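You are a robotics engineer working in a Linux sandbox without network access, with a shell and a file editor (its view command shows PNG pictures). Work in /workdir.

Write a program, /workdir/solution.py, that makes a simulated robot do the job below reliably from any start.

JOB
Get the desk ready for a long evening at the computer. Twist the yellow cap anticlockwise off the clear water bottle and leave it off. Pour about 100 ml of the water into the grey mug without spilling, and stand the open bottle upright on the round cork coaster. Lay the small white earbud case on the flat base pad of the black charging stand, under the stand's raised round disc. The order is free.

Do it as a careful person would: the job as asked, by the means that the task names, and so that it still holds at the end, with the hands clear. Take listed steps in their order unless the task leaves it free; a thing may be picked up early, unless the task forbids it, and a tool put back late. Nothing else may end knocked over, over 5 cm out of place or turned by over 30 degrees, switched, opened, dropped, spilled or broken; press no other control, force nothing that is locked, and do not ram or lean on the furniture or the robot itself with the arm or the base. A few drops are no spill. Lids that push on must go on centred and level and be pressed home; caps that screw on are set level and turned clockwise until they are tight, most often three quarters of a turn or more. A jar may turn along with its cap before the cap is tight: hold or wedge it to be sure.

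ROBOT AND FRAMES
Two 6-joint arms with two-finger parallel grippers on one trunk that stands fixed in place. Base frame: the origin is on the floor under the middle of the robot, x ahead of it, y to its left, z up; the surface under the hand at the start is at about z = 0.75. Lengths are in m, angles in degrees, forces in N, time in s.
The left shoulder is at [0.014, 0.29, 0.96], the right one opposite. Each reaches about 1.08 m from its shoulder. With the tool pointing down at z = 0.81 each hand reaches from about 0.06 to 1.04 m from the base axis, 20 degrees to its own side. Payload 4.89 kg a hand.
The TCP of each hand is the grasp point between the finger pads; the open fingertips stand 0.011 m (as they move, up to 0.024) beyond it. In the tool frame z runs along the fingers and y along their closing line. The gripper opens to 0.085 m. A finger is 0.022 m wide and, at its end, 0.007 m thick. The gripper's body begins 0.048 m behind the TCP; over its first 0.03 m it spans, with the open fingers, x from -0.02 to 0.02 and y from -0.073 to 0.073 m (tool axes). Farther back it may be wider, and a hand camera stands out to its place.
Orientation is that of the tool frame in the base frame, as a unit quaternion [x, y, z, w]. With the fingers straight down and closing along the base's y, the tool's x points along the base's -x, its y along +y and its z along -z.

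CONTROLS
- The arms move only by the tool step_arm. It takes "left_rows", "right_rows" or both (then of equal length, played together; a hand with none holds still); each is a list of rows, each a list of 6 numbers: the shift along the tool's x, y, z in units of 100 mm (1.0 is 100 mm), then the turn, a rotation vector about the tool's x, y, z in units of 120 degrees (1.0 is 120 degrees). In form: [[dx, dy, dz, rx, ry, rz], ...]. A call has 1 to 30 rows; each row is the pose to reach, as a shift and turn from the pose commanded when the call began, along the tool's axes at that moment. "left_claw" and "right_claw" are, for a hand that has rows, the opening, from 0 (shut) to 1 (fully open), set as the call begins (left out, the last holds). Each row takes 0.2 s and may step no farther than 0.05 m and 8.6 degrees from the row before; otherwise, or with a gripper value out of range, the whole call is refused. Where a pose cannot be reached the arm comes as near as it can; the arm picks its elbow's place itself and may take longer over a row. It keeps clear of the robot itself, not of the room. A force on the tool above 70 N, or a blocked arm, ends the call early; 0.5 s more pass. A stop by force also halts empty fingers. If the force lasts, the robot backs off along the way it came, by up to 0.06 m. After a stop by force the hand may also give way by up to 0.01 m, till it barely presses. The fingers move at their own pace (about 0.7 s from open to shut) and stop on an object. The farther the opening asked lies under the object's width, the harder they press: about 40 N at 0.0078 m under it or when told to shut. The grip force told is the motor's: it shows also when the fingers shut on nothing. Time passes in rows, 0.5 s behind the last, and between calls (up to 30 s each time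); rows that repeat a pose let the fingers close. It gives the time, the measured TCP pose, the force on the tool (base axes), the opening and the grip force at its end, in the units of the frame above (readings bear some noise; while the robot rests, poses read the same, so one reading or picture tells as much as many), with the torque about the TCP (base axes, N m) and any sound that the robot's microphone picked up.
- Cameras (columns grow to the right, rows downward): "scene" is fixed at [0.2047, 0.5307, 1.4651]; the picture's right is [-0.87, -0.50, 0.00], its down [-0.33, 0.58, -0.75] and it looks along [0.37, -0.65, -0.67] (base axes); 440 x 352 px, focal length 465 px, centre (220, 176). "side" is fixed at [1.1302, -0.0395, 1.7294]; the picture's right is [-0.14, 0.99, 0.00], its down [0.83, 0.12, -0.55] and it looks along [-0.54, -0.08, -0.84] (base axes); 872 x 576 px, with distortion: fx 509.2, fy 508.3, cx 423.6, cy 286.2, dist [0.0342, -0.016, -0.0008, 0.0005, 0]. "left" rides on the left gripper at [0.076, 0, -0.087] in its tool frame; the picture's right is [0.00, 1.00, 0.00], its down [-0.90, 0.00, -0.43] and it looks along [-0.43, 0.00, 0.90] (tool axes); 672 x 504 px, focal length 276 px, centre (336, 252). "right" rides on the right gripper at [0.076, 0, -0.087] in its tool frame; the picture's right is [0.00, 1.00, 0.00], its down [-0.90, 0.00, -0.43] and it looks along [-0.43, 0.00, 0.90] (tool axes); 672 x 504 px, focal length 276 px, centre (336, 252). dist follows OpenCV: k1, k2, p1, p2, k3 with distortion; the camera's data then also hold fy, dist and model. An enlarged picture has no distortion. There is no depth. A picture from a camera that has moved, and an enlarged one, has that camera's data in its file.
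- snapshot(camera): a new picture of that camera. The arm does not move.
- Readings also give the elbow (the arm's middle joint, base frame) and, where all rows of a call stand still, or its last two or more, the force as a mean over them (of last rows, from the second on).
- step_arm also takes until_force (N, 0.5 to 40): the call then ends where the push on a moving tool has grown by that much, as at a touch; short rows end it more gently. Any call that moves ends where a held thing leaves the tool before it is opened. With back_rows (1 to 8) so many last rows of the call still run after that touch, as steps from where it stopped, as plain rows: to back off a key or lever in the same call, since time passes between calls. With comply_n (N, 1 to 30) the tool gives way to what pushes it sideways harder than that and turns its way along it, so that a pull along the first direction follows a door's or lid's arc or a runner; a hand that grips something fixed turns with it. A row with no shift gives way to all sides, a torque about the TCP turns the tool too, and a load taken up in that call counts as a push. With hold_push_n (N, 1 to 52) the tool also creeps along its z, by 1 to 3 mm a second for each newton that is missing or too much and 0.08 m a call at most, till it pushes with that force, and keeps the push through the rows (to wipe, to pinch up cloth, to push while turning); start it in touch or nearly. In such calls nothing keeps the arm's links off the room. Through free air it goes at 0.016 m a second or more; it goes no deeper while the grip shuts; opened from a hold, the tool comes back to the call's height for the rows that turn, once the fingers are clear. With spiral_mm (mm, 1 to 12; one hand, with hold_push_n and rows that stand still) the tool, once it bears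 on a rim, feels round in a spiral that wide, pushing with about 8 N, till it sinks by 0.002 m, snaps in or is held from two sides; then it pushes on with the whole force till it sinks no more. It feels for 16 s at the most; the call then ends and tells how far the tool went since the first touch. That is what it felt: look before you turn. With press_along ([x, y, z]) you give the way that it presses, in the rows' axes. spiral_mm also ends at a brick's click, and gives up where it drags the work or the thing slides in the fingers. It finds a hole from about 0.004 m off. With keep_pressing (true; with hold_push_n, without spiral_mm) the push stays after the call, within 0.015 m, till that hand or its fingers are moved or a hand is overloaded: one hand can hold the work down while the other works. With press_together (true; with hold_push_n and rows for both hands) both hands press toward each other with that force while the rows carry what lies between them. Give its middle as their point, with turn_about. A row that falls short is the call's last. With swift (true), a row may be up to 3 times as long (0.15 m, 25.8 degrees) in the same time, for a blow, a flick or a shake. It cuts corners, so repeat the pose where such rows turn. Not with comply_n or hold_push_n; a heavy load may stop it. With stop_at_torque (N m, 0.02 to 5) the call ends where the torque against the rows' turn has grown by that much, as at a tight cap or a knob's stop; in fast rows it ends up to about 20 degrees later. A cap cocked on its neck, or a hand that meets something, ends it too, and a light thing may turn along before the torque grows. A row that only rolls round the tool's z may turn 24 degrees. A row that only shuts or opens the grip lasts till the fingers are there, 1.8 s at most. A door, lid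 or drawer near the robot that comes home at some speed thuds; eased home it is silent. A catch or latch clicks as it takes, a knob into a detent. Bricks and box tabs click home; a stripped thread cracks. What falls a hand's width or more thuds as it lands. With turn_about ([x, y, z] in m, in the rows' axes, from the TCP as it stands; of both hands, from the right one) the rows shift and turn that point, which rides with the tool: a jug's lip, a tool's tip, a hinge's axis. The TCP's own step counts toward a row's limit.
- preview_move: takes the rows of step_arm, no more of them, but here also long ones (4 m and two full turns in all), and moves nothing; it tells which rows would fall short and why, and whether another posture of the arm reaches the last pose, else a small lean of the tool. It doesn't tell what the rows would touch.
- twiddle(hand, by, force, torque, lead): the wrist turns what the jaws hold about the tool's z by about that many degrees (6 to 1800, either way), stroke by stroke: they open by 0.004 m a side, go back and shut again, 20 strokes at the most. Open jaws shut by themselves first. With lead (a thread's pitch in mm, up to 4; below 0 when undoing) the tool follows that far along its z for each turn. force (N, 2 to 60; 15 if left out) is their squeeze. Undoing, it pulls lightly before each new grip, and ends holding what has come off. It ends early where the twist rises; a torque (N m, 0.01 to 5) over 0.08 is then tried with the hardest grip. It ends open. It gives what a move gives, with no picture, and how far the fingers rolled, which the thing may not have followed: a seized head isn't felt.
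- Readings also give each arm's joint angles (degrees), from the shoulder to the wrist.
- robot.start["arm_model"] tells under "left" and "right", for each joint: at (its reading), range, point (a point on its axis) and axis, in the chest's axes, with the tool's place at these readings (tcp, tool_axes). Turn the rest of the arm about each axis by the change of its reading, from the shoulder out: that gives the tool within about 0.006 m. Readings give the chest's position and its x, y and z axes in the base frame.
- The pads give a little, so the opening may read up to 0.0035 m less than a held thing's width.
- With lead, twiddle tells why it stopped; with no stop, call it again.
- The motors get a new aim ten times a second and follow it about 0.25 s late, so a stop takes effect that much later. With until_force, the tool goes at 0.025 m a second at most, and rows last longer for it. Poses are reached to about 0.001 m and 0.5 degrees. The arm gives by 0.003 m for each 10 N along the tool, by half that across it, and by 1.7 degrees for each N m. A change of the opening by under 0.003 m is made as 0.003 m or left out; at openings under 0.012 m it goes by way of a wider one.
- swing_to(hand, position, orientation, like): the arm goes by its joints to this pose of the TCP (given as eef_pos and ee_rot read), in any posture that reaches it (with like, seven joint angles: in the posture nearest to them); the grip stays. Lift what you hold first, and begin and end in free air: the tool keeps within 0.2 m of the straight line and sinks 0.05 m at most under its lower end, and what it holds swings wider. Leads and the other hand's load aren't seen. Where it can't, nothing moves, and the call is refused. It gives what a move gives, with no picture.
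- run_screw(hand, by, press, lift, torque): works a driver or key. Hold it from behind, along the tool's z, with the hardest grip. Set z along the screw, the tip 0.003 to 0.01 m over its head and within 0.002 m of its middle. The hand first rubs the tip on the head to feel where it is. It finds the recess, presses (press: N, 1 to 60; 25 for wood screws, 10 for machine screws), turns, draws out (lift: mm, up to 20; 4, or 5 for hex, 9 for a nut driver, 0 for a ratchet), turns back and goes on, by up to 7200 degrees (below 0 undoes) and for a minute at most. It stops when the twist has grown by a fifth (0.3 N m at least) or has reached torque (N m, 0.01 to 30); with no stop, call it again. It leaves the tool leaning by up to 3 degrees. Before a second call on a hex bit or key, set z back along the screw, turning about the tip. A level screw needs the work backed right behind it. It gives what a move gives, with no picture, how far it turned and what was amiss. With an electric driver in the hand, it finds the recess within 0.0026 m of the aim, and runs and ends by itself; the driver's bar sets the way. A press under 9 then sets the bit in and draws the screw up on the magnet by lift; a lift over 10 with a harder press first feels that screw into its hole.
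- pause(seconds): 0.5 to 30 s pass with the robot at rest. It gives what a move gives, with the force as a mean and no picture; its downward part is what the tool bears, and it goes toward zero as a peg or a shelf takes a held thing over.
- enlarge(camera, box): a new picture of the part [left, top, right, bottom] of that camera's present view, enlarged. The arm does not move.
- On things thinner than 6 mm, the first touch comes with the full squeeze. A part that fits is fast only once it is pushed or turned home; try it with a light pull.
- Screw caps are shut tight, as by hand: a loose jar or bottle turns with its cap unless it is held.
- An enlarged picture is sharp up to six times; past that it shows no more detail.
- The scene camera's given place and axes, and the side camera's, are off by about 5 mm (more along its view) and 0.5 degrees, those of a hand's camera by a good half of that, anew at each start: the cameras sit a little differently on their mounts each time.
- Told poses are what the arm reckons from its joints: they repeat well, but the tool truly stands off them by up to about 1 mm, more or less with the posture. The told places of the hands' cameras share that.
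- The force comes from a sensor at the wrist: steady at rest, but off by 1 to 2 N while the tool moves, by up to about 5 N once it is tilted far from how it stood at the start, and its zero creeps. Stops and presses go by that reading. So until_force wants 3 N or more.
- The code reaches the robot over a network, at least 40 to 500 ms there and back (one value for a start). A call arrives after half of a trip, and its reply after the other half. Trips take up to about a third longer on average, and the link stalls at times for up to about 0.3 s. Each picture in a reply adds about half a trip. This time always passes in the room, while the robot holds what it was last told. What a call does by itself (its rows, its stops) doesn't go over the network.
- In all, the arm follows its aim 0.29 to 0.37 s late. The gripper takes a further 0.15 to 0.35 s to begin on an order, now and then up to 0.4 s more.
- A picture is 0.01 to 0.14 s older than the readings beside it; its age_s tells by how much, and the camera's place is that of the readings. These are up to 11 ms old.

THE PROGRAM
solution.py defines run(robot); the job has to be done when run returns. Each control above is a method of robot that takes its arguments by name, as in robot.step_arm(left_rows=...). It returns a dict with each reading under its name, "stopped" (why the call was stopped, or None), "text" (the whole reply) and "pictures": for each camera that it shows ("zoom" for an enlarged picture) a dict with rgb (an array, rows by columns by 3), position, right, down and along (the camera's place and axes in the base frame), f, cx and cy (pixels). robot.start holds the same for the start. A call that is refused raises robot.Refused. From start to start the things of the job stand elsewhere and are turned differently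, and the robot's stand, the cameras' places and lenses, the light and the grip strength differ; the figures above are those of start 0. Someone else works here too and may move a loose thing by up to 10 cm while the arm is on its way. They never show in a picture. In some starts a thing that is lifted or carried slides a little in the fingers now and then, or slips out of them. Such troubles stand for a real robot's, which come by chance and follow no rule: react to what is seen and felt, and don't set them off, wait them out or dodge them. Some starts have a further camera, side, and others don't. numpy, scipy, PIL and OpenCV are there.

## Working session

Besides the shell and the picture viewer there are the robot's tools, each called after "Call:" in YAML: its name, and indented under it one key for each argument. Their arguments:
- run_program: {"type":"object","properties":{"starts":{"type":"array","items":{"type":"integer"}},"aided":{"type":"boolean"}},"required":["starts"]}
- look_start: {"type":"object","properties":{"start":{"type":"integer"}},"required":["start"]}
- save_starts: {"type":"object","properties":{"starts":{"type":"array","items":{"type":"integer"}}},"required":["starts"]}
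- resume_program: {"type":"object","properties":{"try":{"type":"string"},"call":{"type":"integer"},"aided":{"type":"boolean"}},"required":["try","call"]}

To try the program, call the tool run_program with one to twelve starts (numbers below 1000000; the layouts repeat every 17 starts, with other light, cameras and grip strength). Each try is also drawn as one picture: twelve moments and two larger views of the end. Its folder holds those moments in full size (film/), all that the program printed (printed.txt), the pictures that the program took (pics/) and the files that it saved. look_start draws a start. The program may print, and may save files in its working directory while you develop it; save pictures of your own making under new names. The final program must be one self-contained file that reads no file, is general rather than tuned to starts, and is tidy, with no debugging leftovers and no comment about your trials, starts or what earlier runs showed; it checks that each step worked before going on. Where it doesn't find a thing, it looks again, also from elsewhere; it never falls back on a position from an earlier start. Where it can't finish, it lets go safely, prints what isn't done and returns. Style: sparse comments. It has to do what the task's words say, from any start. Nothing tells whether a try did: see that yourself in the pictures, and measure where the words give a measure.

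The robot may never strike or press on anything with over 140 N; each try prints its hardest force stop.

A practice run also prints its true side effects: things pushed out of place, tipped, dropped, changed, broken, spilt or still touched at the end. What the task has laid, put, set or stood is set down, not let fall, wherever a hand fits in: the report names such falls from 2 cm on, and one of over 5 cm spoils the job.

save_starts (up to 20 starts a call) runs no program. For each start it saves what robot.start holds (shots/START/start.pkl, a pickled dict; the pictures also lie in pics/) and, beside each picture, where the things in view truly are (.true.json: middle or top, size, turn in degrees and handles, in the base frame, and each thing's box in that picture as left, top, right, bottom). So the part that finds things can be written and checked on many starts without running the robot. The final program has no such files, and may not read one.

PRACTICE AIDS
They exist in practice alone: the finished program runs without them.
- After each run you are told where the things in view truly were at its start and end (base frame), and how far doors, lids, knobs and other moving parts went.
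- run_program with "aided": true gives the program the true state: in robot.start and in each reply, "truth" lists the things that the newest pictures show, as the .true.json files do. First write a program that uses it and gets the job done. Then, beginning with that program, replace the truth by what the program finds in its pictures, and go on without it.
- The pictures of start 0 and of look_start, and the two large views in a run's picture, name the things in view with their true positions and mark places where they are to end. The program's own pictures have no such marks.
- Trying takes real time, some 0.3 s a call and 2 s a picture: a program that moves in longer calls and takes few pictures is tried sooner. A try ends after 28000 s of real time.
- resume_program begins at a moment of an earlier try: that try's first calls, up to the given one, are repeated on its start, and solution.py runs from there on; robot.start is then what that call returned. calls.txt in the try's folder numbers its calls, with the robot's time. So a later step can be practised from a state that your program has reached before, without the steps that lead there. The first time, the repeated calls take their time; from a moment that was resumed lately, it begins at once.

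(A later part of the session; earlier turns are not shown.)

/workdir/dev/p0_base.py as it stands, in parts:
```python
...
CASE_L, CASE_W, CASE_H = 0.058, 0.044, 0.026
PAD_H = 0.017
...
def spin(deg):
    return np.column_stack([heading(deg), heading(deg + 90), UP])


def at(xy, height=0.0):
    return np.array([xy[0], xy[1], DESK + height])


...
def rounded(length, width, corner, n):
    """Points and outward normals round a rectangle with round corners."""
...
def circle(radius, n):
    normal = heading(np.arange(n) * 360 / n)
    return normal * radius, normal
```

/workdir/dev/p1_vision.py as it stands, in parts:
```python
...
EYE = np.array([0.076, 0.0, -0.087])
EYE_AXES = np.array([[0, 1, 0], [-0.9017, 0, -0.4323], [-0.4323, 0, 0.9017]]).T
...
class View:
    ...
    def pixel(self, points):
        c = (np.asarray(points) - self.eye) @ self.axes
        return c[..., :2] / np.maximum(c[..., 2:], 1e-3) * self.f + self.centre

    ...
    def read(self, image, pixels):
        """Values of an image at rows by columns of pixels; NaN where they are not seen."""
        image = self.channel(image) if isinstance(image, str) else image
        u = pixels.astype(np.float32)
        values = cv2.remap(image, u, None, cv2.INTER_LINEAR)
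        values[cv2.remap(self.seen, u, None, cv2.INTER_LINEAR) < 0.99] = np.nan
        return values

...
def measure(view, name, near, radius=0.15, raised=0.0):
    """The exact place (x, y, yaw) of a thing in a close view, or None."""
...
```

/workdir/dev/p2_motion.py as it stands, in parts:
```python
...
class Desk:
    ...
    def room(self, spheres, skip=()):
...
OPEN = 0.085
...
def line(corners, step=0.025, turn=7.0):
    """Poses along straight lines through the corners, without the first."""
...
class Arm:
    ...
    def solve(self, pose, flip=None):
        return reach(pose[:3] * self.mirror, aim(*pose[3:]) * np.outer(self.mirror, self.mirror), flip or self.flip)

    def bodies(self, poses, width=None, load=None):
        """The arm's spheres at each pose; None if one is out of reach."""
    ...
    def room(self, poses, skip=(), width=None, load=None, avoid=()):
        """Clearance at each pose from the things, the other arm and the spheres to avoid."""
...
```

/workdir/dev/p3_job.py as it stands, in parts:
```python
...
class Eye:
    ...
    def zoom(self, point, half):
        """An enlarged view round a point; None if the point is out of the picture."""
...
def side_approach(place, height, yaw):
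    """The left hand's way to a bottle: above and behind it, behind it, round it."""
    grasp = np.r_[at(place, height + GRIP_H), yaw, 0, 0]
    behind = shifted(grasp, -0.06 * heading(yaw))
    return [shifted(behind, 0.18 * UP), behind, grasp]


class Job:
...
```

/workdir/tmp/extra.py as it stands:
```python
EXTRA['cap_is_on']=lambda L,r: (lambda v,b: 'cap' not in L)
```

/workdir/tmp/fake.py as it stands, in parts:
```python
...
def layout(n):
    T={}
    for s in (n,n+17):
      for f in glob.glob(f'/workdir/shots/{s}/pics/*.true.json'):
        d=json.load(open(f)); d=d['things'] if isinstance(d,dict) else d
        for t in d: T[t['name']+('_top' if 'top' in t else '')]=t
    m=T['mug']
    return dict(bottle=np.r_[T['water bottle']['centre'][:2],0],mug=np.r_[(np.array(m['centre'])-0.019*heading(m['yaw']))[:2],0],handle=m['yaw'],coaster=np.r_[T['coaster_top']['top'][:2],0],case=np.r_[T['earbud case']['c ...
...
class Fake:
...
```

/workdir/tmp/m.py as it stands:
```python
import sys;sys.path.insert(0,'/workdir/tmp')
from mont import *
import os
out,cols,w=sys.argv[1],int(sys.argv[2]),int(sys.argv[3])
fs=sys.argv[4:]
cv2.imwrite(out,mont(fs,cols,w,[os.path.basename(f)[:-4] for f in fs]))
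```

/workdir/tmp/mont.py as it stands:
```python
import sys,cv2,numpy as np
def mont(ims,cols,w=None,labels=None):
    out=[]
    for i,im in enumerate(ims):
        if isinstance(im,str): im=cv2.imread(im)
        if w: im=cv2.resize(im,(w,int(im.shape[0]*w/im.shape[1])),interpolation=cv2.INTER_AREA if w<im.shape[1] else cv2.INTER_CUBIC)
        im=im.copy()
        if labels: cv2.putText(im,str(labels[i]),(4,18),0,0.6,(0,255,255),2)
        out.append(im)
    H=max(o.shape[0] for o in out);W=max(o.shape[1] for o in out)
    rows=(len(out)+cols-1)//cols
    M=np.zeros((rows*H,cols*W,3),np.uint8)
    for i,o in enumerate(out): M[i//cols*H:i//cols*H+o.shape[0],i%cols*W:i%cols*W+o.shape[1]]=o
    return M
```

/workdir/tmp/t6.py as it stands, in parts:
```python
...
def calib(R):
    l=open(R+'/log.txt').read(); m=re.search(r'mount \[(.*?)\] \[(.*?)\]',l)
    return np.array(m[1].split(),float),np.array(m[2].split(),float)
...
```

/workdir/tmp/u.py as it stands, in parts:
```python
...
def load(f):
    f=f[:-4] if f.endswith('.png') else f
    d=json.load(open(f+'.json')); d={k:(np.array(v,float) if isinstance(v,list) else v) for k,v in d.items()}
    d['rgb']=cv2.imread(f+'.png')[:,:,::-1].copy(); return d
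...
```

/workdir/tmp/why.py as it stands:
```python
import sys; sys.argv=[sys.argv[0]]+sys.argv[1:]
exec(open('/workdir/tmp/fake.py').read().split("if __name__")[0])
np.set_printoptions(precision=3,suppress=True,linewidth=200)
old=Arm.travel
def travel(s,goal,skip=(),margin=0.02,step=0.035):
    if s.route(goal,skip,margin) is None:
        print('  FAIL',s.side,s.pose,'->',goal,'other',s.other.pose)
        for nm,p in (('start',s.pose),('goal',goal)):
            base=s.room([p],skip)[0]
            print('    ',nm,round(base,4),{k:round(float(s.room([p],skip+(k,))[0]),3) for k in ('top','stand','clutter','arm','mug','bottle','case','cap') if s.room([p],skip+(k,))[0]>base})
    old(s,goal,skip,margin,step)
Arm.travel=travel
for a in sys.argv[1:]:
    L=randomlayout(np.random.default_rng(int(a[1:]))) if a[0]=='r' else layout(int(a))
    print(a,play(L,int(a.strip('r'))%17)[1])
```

```bash
cd /workdir; grep -h -A40 -m1 '^on pad' runs/012_start55/log.txt | grep -v 'changed by as' | cut -c1-170; for s in 52 53 54 56 57; do grep '^on pad' runs/012_start$s/log.txt | tr '\n' '|'; echo; done; ls runs/012_start52/pics | grep png | tail -32 | tr '\n' ' '; sed -n 1,3p runs/012_start52/calls.txt; cat tmp/t6.py | head -30
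```

```text
on pad None [ 0.9487 -0.0752 11.222 ]
glance case [ 0.682 -0.29 ] [ 0.6825 -0.2891  3.9881]
slanted grasp 0.0135 [  0.6823  -0.2861   0.7755 -86.0119  50.     180.    ]
stopped right stopped in row 8 (right hand): the held thing left the tool; the commanded pose is now the measured one [  0.7483  -0.2138   0.8445 -51.2855  50.     180.  
trouble the right hand stopped: stopped in row 8 (right hand): the held thing left the tool; the commanded pose is now the measured one
glance mug [ 0.5071 -0.3762] [ 0.5072 -0.3762  0.    ]
glance stand [ 0.9487 -0.0752] [ 0.9483 -0.0751 11.1184]
on pad None [ 0.9483 -0.0751 11.1184]
glance case [ 0.682 -0.29 ] None
glance case [ 0.83 -0.21] None
glance case [ 0.805 -0.442] None
glance case [ 0.716 -0.108] [  0.715   -0.1103 -89.3387]
slanted grasp -0.0022 [  0.712   -0.1103   0.7755   0.6613  50.     180.    ]
upright grasp -0.0022 [  0.715   -0.1103   0.7755   0.6613  90.     180.    ] 0.074
case width 0.0615
glance case [ 0.715  -0.1103] [  0.7167  -0.1052 -89.5533]
slanted grasp -0.0023 [  0.7137  -0.1052   0.7755   0.4467  50.     180.    ]
upright grasp -0.0023 [  0.7167  -0.1052   0.7755   0.4467  90.     180.    ] 0.074
put case [-0.0002  0.0004 -0.0057] [0.  0.  0.8] 0.058
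glance case [ 0.62 -0.14] [ 0.6176 -0.1405 76.0902]
slanted grasp 0.0196 [  0.6147  -0.1398   0.7755 -13.9098  50.     180.    ]
put case [ 0.0005 -0.      0.0032] [-1.  -0.6  2.7] 0.058
glance stand [ 0.9483 -0.0751] [ 0.9487 -0.0751 11.0369]
on pad None [ 0.9487 -0.0751 11.0369]
trouble the case is not on the pad
glance mug [ 0.5072 -0.3762] [ 0.5076 -0.3762  0.    ]
glance stand [ 0.9487 -0.0751] [ 0.9487 -0.0751 11.1941]
on pad [ 0.9417 -0.0761 10.0801] [ 0.9487 -0.0751 11.1941]
glance bottle [0.543  0.1884] [0.5432 0.1881 0.    ]
glance coaster [0.5419 0.1867] [0.5419 0.187  0.    ]
bottle on coaster [0.5432 0.1881 0.    ] [0.5419 0.187  0.    ]
on pad None [ 0.9986 -0.0751 11.2265]|on pad None [ 0.9978 -0.0751 11.2581]|on pad None [ 0.9981 -0.075  11.1507]|on pad [ 0.9896 -0.0754 13.7077] [ 0.9977 -0.075  11.2132]|
on pad None [ 0.9996  0.0248 11.2749]|on pad None [ 0.9994  0.025  11.2594]|on pad [0.9951 0.0177 9.0463] [ 0.9995  0.0251 11.2895]|
on pad None [ 0.9492 -0.0251 11.1697]|on pad None [ 0.9492 -0.025  11.2695]|on pad None [ 0.949  -0.0251 11.2331]|on pad None [ 0.9492 -0.0248 11.1581]|on pad [ 0.9442 -0.0316  9.539 ] [ 0.9493 -0.0247 11.202 ]|
on pad None [ 0.9472 -0.0756 11.1846]|on pad None [ 0.9473 -0.0757 11.1571]|on pad [ 0.9391 -0.0737 16.3637] [ 0.9474 -0.0758 11.4357]|
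on pad None [ 0.9996 -0.0245 11.2234]|on pad [ 0.9931 -0.0312 10.9164] [ 0.9995 -0.0184  4.171 ]|
106_left.png 108_zoom.png 114_left.png 120_zoom.png 122_zoom.png 124_zoom.png 127_zoom.png 129_zoom.png 130_right.png 132_zoom.png 134_right.png 137_right.png 139_right.png 141_right.png 143_right.png 146_zoom.png 148_zoom.png 151_zoom.png 153_zoom.png 166_zoom.png 169_zoom.png 171_zoom.png 177_right.png 188_zoom.png 192_zoom.png 194_zoom.png 195_right.png 197_zoom.png 202_zoom.png 204_zoom.png 206_zoom.png 208_zoom.png 1 1.4 s step_arm
2 4.2 s step_arm
3 5.9 s step_arm
import sys; sys.path.insert(0,'/workdir/tmp')
from t2 import *
import re
def calib(R):
    l=open(R+'/log.txt').read(); m=re.search(r'mount \[(.*?)\] \[(.*?)\]',l)
    return np.array(m[1].split(),float),np.array(m[2].split(),float)
def mugviews(R):
    m,t=calib(R); l=open(R+'/log.txt').read(); near=np.array(re.findall(r'glance mug \[(.*?)\]',l)[-1].split(),float); out=[]
    for f in sorted(glob.glob(R+'/pics/*zoom.png')):
        p=load(f); d=at(near,MUG_H)-p['position']; sl=np.degrees(np.arccos(-d[2]/np.linalg.norm(d)))
        if not 25<sl<40 or np.linalg.norm(d)>0.4 or np.abs(View(dict(p,rgb=p['rgb'][:1,:1])).pixel(at(near,MUG_H))-[336,252]).max()>120: continue
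        v=View(p,m,t); g=measure(v,'mug',near,0.06)
        if g is not None: out.append((f,v,g))
    return out
def strip(v,g):
    u=v.pixel(at(g,MUG_H)).astype(int); r=int(0.043*v.f/np.linalg.norm(at(g,MUG_H)-v.eye))
    im=cv2.resize(np.clip(v.rgb,0,255).astype(np.uint8)[max(u[1]-r,0):u[1]+r,u[0]-r:u[0]+r,::-1],(360,360))
    h,b=water_wall(v,g); pr=np.nanmedian(b,axis=1)
    pl=np.full((200,360,3),255,np.uint8)
    for z in np.arange(0,0.07,0.01): x=int((z+0.004)/0.079*360); cv2.line(pl,(x,0),(x,200),(200,200,200))
    ok=np.isfinite(pr); pts=np.c_[(h[ok]+0.004)/0.079*360,100-(pr[ok]-np.nanmedian(pr))*600].astype(np.int32); cv2.polylines(pl,[pts],False,(255,0,0))
    cv2.putText(pl,str(water_in(v,g))[:5],(5,20),0,0.7,(0,0,255),2)
    return np.vstack([im,pl])
if __name__=='__main__':
    import warnings; warnings.simplefilter('ignore')
    n=int(sys.argv[1]); rows=[]
    for R in sys.argv[2:]:
        M=mugviews('/workdir/runs/'+R); rows+=[strip(v,g) for f,v,g in M[-n:]]
    while len(rows)%5: rows.append(rows[0]*0)
    cv2.imwrite('/workdir/tmp/a.png',np.vstack([np.hstack(rows[i:i+5]) for i in range(0,len(rows),5)]))
```

```bash
cd /workdir/tmp; cat > t10.py <<'E'
from t6 import *
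import warnings; warnings.simplefilter('ignore')
def log(*a): pass
def standviews(R):
    m,t=calib(R); l=open(R+'/log.txt').read(); near=np.array(re.findall(r'glance stand \[(.*?)\]',l)[-1].split(),float); out=[]
    for f in sorted(glob.glob(R+'/pics/*zoom.png')):
        p=load(f)
        if np.abs(View(dict(p,rgb=p['rgb'][:1,:1])).pixel(at(near,0.06))-[336,252]).max()>200 or np.linalg.norm(p['position']-at(near,0.06))>0.66: continue
        v=View(p,m,t); g=measure(v,'stand',near,0.1)
        if g is not None: out.append((f,v,g))
    return out
if __name__=='__main__':
  ims=[]
  for R in sys.argv[1:]:
    for f,v,g in standviews('/workdir/runs/'+R)[-2:]:
        im=np.clip(v.rgb,0,255).astype(np.uint8)[...,::-1].copy()
        for h,k in ((PAD_H,0),(PAD_H+CASE_H,0)):
            e=rounded(CASE_L,CASE_W,0.012,40)[0]@spin(g[2]+90).T+at(g,h)
            for u in v.pixel(e): cv2.circle(im,tuple(u.astype(int)),1,(0,0,255),-1)
        ims.append(cv2.resize(im,(448,336)))
  while len(ims)%3: ims.append(ims[0]*0)
  cv2.imwrite('a.png',np.vstack([np.hstack(ims[i:i+3]) for i in range(0,len(ims),3)]))
E
python3 t10.py 012_start52 012_start53 012_start57
```

```text
(no output)
```

View /workdir/tmp/a.png

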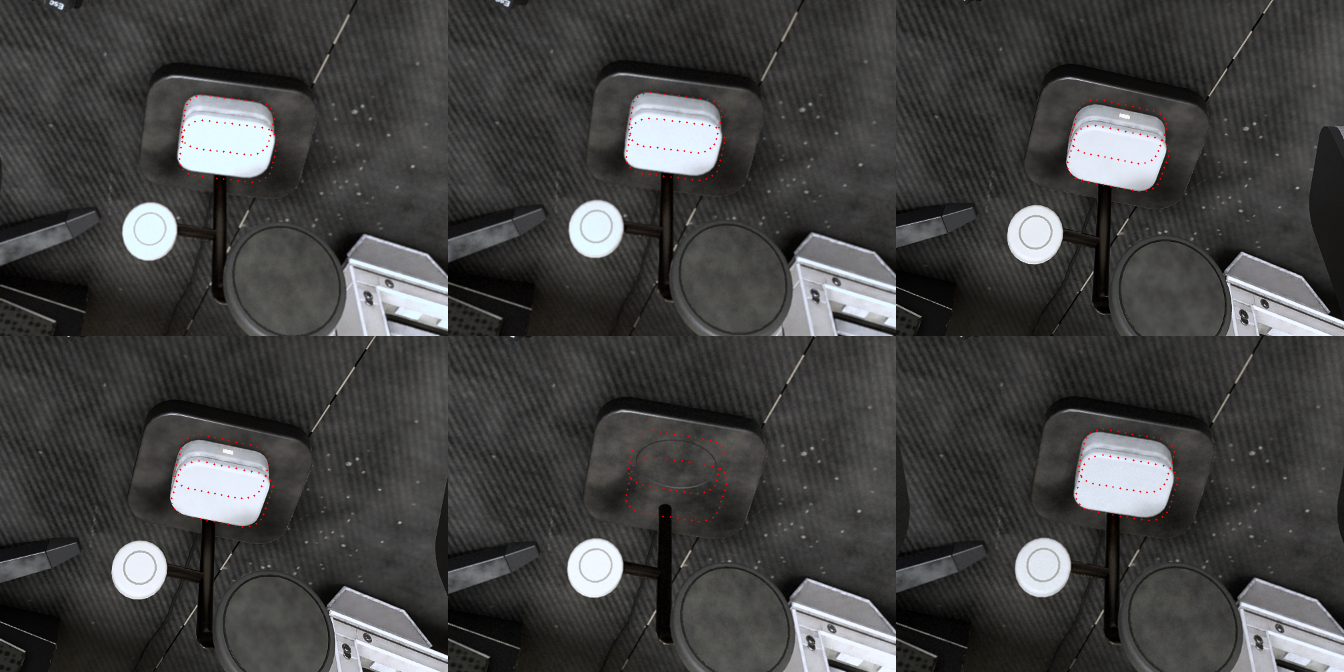

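```bash
cd /workdir; ls runs/012_start55/pics | grep png | sed -n '52,120p' | tr '\n' ' '; sed -n '118,140p' runs/012_start55/calls.txt | tr '\n' '|'
```

```text
174_right.png 176_right.png 178_right.png 180_zoom.png 184_zoom.png 186_zoom.png 192_zoom.png 195_zoom.png 198_zoom.png 210_zoom.png 213_zoom.png 215_zoom.png 221_right.png 231_zoom.png 236_zoom.png 238_zoom.png 240_zoom.png 242_zoom.png 118 284.0 s step_arm|119 284.3 s enlarge|120 286.4 s step_arm|121 286.7 s enlarge|122 289.4 s step_arm|123 291.9 s step_arm|124 293.4 s step_arm|125 296.0 s step_arm|126 300.0 s step_arm|127 302.0 s step_arm|128 304.1 s step_arm|129 304.4 s enlarge|130 307.4 s step_arm|131 307.7 s enlarge|132 312.0 s step_arm|133 312.3 s enlarge|134 314.6 s step_arm|135 314.9 s enlarge|136 317.6 s step_arm|137 317.9 s enlarge|138 320.9 s step_arm|139 321.2 s snapshot|140 323.9 s step_arm|
```

```bash
cd /workdir/runs/012_start55/pics; ls *.png | sed -n '38,52p' | tr '\n' ' '; python3 /workdir/tmp/m.py /workdir/tmp/a.png 3 448 $(ls *.png | sed -n '42,44p;46,47p;50p;55,57p')
```

```text
135_zoom.png 137_zoom.png 139_zoom.png 141_zoom.png 143_zoom.png 147_zoom.png 149_zoom.png 158_zoom.png 160_zoom.png 163_zoom.png 165_zoom.png 167_zoom.png 169_right.png 171_right.png 174_right.png 
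```

View /workdir/tmp/a.png

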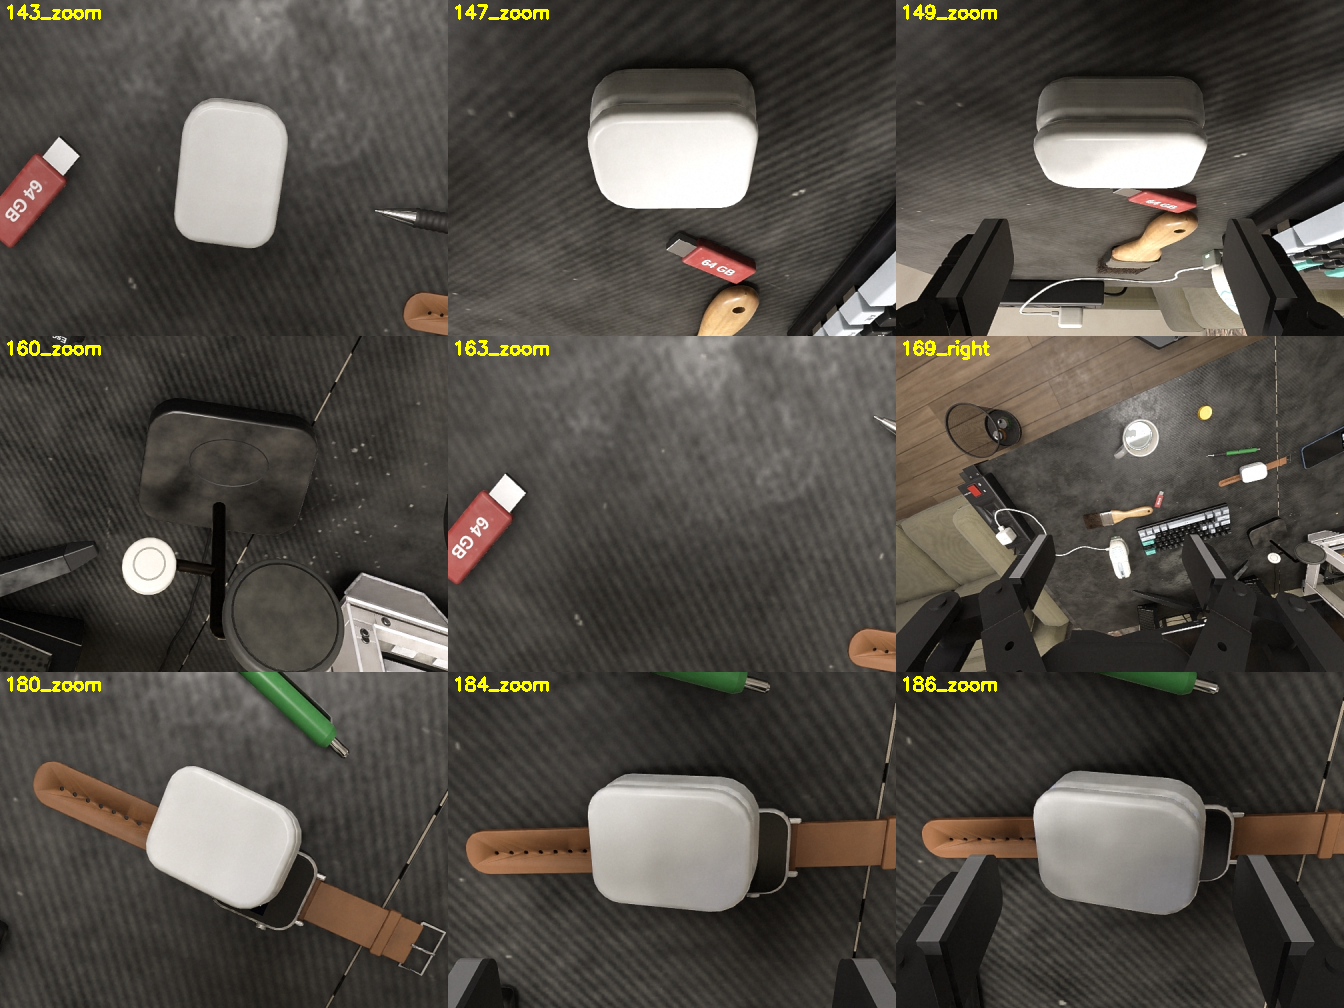

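```bash
cd /workdir/runs; python3 /workdir/tmp/m.py /workdir/tmp/a.png 4 336 $(for s in 52 53 54 55 56 57; do ls 012_start$s/pics/*_left.png | sed -n '3,6p'; done)
```

```text
(no output)
```

View /workdir/tmp/a.png

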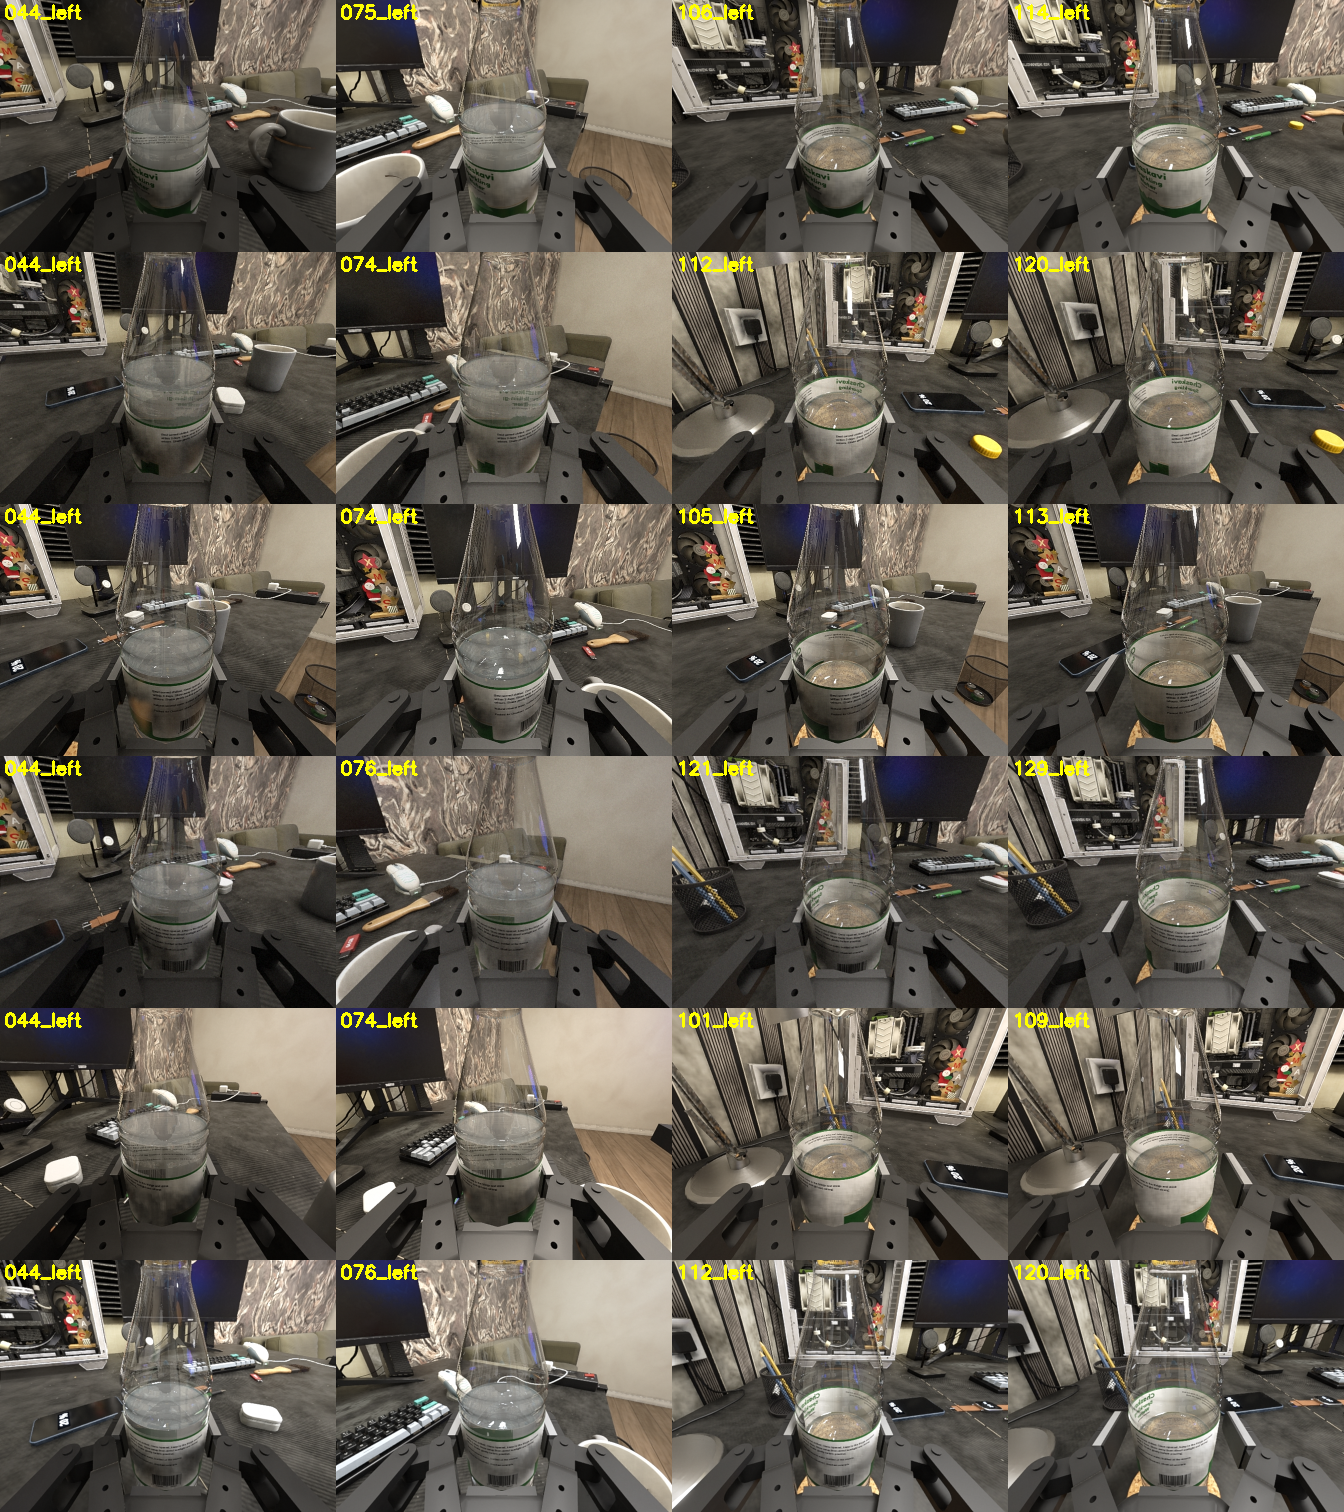

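```bash
cd /workdir/tmp; cat > t11.py <<'E'
from t2 import *
ims=[]
for R in sys.argv[1:]:
  F=sorted(glob.glob(f'/workdir/runs/{R}/pics/*_left.png'))
  for f in (F[3],F[4]):
    p=load(f); v=View(p); A=v.axes@EYE_AXES.T; tcp=v.eye-A@EYE
    k=3; im=cv2.resize(p['rgb'][150:400,226:446,::-1],None,fx=k*0.7,fy=k*0.7*1.0,interpolation=cv2.INTER_CUBIC); im=np.clip(im*1.3,0,255).astype(np.uint8)
    for h in np.arange(0.06,0.135,0.01):
        for a in (0,):
            u=(v.pixel(tcp+A@[h-0.09,0,0.0305])-[226,150])*k*0.7
            cv2.line(im,(int(u[0])-8,int(u[1])),(int(u[0])+8,int(u[1])),(0,0,255)); cv2.putText(im,f'{h*1000:.0f}',(int(u[0])+10,int(u[1])+4),0,0.4,(0,255,255))
    ims.append(im)
cv2.imwrite('a.png',np.vstack([np.hstack(ims[0::2]),np.hstack(ims[1::2])]))
E
python3 t11.py 012_start53 012_start55 012_start57
```

```text
(no output)
```

View /workdir/tmp/a.png

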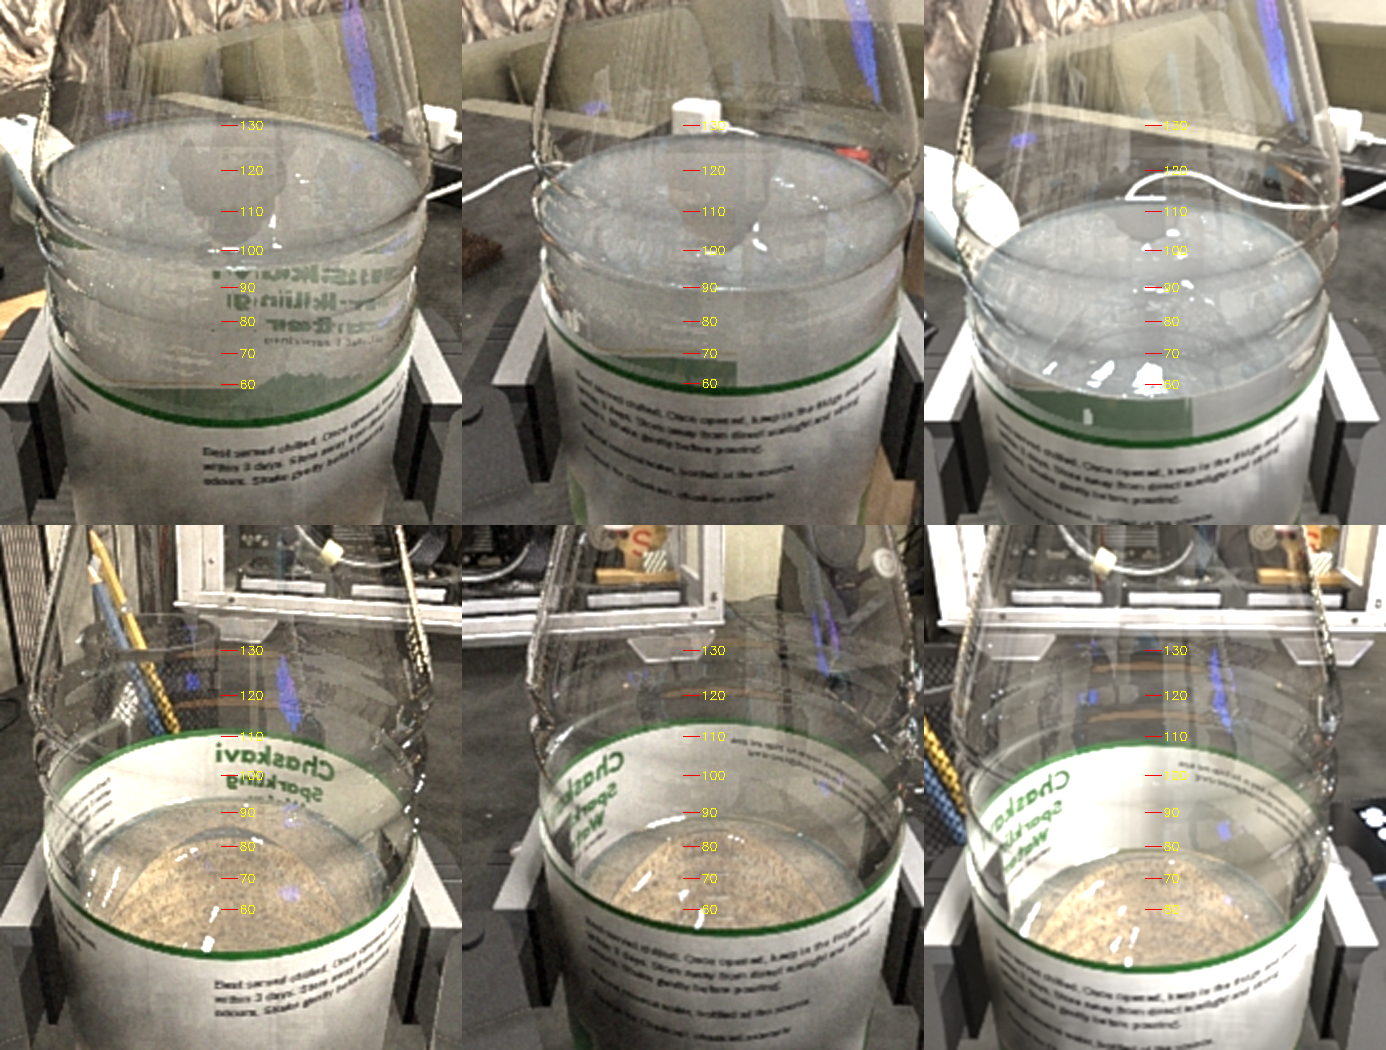

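```bash
cd /workdir/tmp; for k in 0 6 96; do python3 fake.py r $k | grep -E '^side|^survey' | head -3 | cut -c1-330; done; python3 why.py r70 r87 2>&1 | awk 'NR<=3 || /^r/ {print; if (/^r70/) c=3; next} c-->0' | cut -c1-220; grep -h '^[0-9]' o0.txt o1.txt | sed "s/.*{'bottle': \[/{b [/" | cut -c1-250
```

```text
survey 0.4240000000000001 {'bottle': array([0.6163, 0.0301, 0.    ]), 'mug': array([ 0.4987, -0.3283,  0.    ]), 'coaster': array([0.4686, 0.1924, 0.    ]), 'case': array([ 0.5993, -0.4432, 37.9584])}
side 0.025999999999999933 [  0.6163   0.0301   0.84   -25.       0.       0.    ]
side 0.0009999999999999731 [ 0.4686  0.1924  0.846  -5.      0.      0.    ]
survey 0.4240000000000001 {'bottle': array([0.4615, 0.1984, 0.    ]), 'mug': array([0.5804, 0.0109, 0.    ]), 'coaster': array([0.5779, 0.2327, 0.    ]), 'case': array([  0.5198,  -0.1111, -80.6887])}
side -0.005000000000000032 [0.4615 0.1984 0.84   0.     0.     0.    ]
side -0.005000000000000032 [0.4615 0.1984 0.84   0.     0.     0.    ]
survey 0.4240000000000001 {'bottle': array([0.6402, 0.062 , 0.    ]), 'mug': array([ 0.5113, -0.3045,  0.    ]), 'coaster': array([0.4713, 0.1997, 0.    ]), 'case': array([ 0.5522, -0.4386, -8.4366])}
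side 0.025999999999999933 [  0.6402   0.062    0.84   -20.       0.       0.    ]
side 0.0009999999999999731 [0.4713 0.1997 0.846  0.     0.     0.    ]
  FAIL right [  0.548   0.248   1.059  53.854  90.    180.   ] -> [  0.578   0.289   1.029  -6.146  90.    180.   ] other [ 0.578  0.289  0.84  -5.     0.     0.   ]
     start 0.0746 {'bottle': 0.075}
     goal -1.0 {}
r70 BAD sim 232s cpu 1s regrasp 0 carry {'bottle': 0.09, 'case': 0.09} (['Not done: opening the bottle, pouring and standing it on the coaster; no clear way for the right hand', 'The mug holds about 0 ml.'], ['trouble no
  FAIL right [  0.586   0.24    1.059  51.436  90.    180.   ] -> [  0.617   0.279   1.029  -8.564  90.    180.   ] other [ 0.617  0.279  0.84  -5.     0.     0.   ]
     start 0.0746 {'bottle': 0.075}
     goal -1.0 {}
r87 BAD sim 233s cpu 2s regrasp 0 carry {'bottle': 0.09, 'case': 0.09} (['Not done: opening the bottle, pouring and standing it on the coaster; no clear way for the right hand', 'The mug holds about 0 ml.'], ['trouble no
{b [0.616, 0.03, 0.0], 'mug': [0.499, -0.328, 0.0], 'handle': -134.135, 'coaster': [0.469, 0.192, 0.0], 'case': [0.599, -0.443, 37.958], 'stand': [0.947, -0.074, 11.0]}
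{b [0.462, 0.198, 0.0], 'mug': [0.58, 0.011, 0.0], 'handle': -56.422, 'coaster': [0.578, 0.233, 0.0], 'case': [0.52, -0.111, -80.689], 'stand': [0.947, -0.024, 11.0]}
{b [0.578, 0.289, 0.0], 'mug': [0.569, -0.501, 0.0], 'handle': 80.57, 'coaster': [0.536, 0.055, 0.0], 'case': [0.587, -0.272, -87.217], 'stand': [0.997, -0.074, 11.0]}
{b [0.617, 0.279, 0.0], 'mug': [0.605, -0.509, 0.0], 'handle': 45.487, 'coaster': [0.555, 0.057, 0.0], 'case': [0.575, -0.251, -83.768], 'stand': [0.997, -0.074, 11.0]}
{b [0.64, 0.062, 0.0], 'mug': [0.511, -0.305, 0.0], 'handle': -113.475, 'coaster': [0.471, 0.2, 0.0], 'case': [0.552, -0.439, -8.437], 'stand': [0.947, -0.074, 11.0]}
```

```bash
cd /workdir/tmp; cat > t9.py <<'E'
exec(open('/workdir/tmp/fake.py').read().split("if __name__")[0])
np.set_printoptions(precision=3,suppress=True,linewidth=200)
L=layout(7); r=Fake(L,7); j=Job(r); a=j.left; a.flip=-1
for yaw in range(-60,70,10):
    st=side_approach((0.4615,0.1984),0,yaw)
    out=[]
    for p in st:
        b=a.bodies([p],OPEN)
        if b is None: out.append(None); continue
        rm=j.desk.room(b)[0]; k=rm.argmin(); out.append((round(rm[k],3),b[0,k],np.round(a.solve(p)[0])))
    print(yaw,out[0] and out[0][0],out[1],out[2] and out[2][0])
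E
python3 t9.py | sed 's/np.float64//g; s/array//g'
```

```text
-60 None None 0.026
-50 None None 0.026
-40 0.095 None 0.026
-30 None None None
-20 0.095 None None
-10 0.095 None 0.014
0 0.095 ((-0.005), ([0.16 , 0.198, 0.84 , 0.045]), ([  32.,   29.,  152.,   90., -122.,    0.])) 0.011
10 0.095 ((-0.005), ([0.144, 0.142, 0.84 , 0.045]), ([  42.,   30.,  143.,   83., -142.,    0.])) 0.014
20 None None 0.023
30 None None None
40 None None None
50 None None None
60 None None None
```

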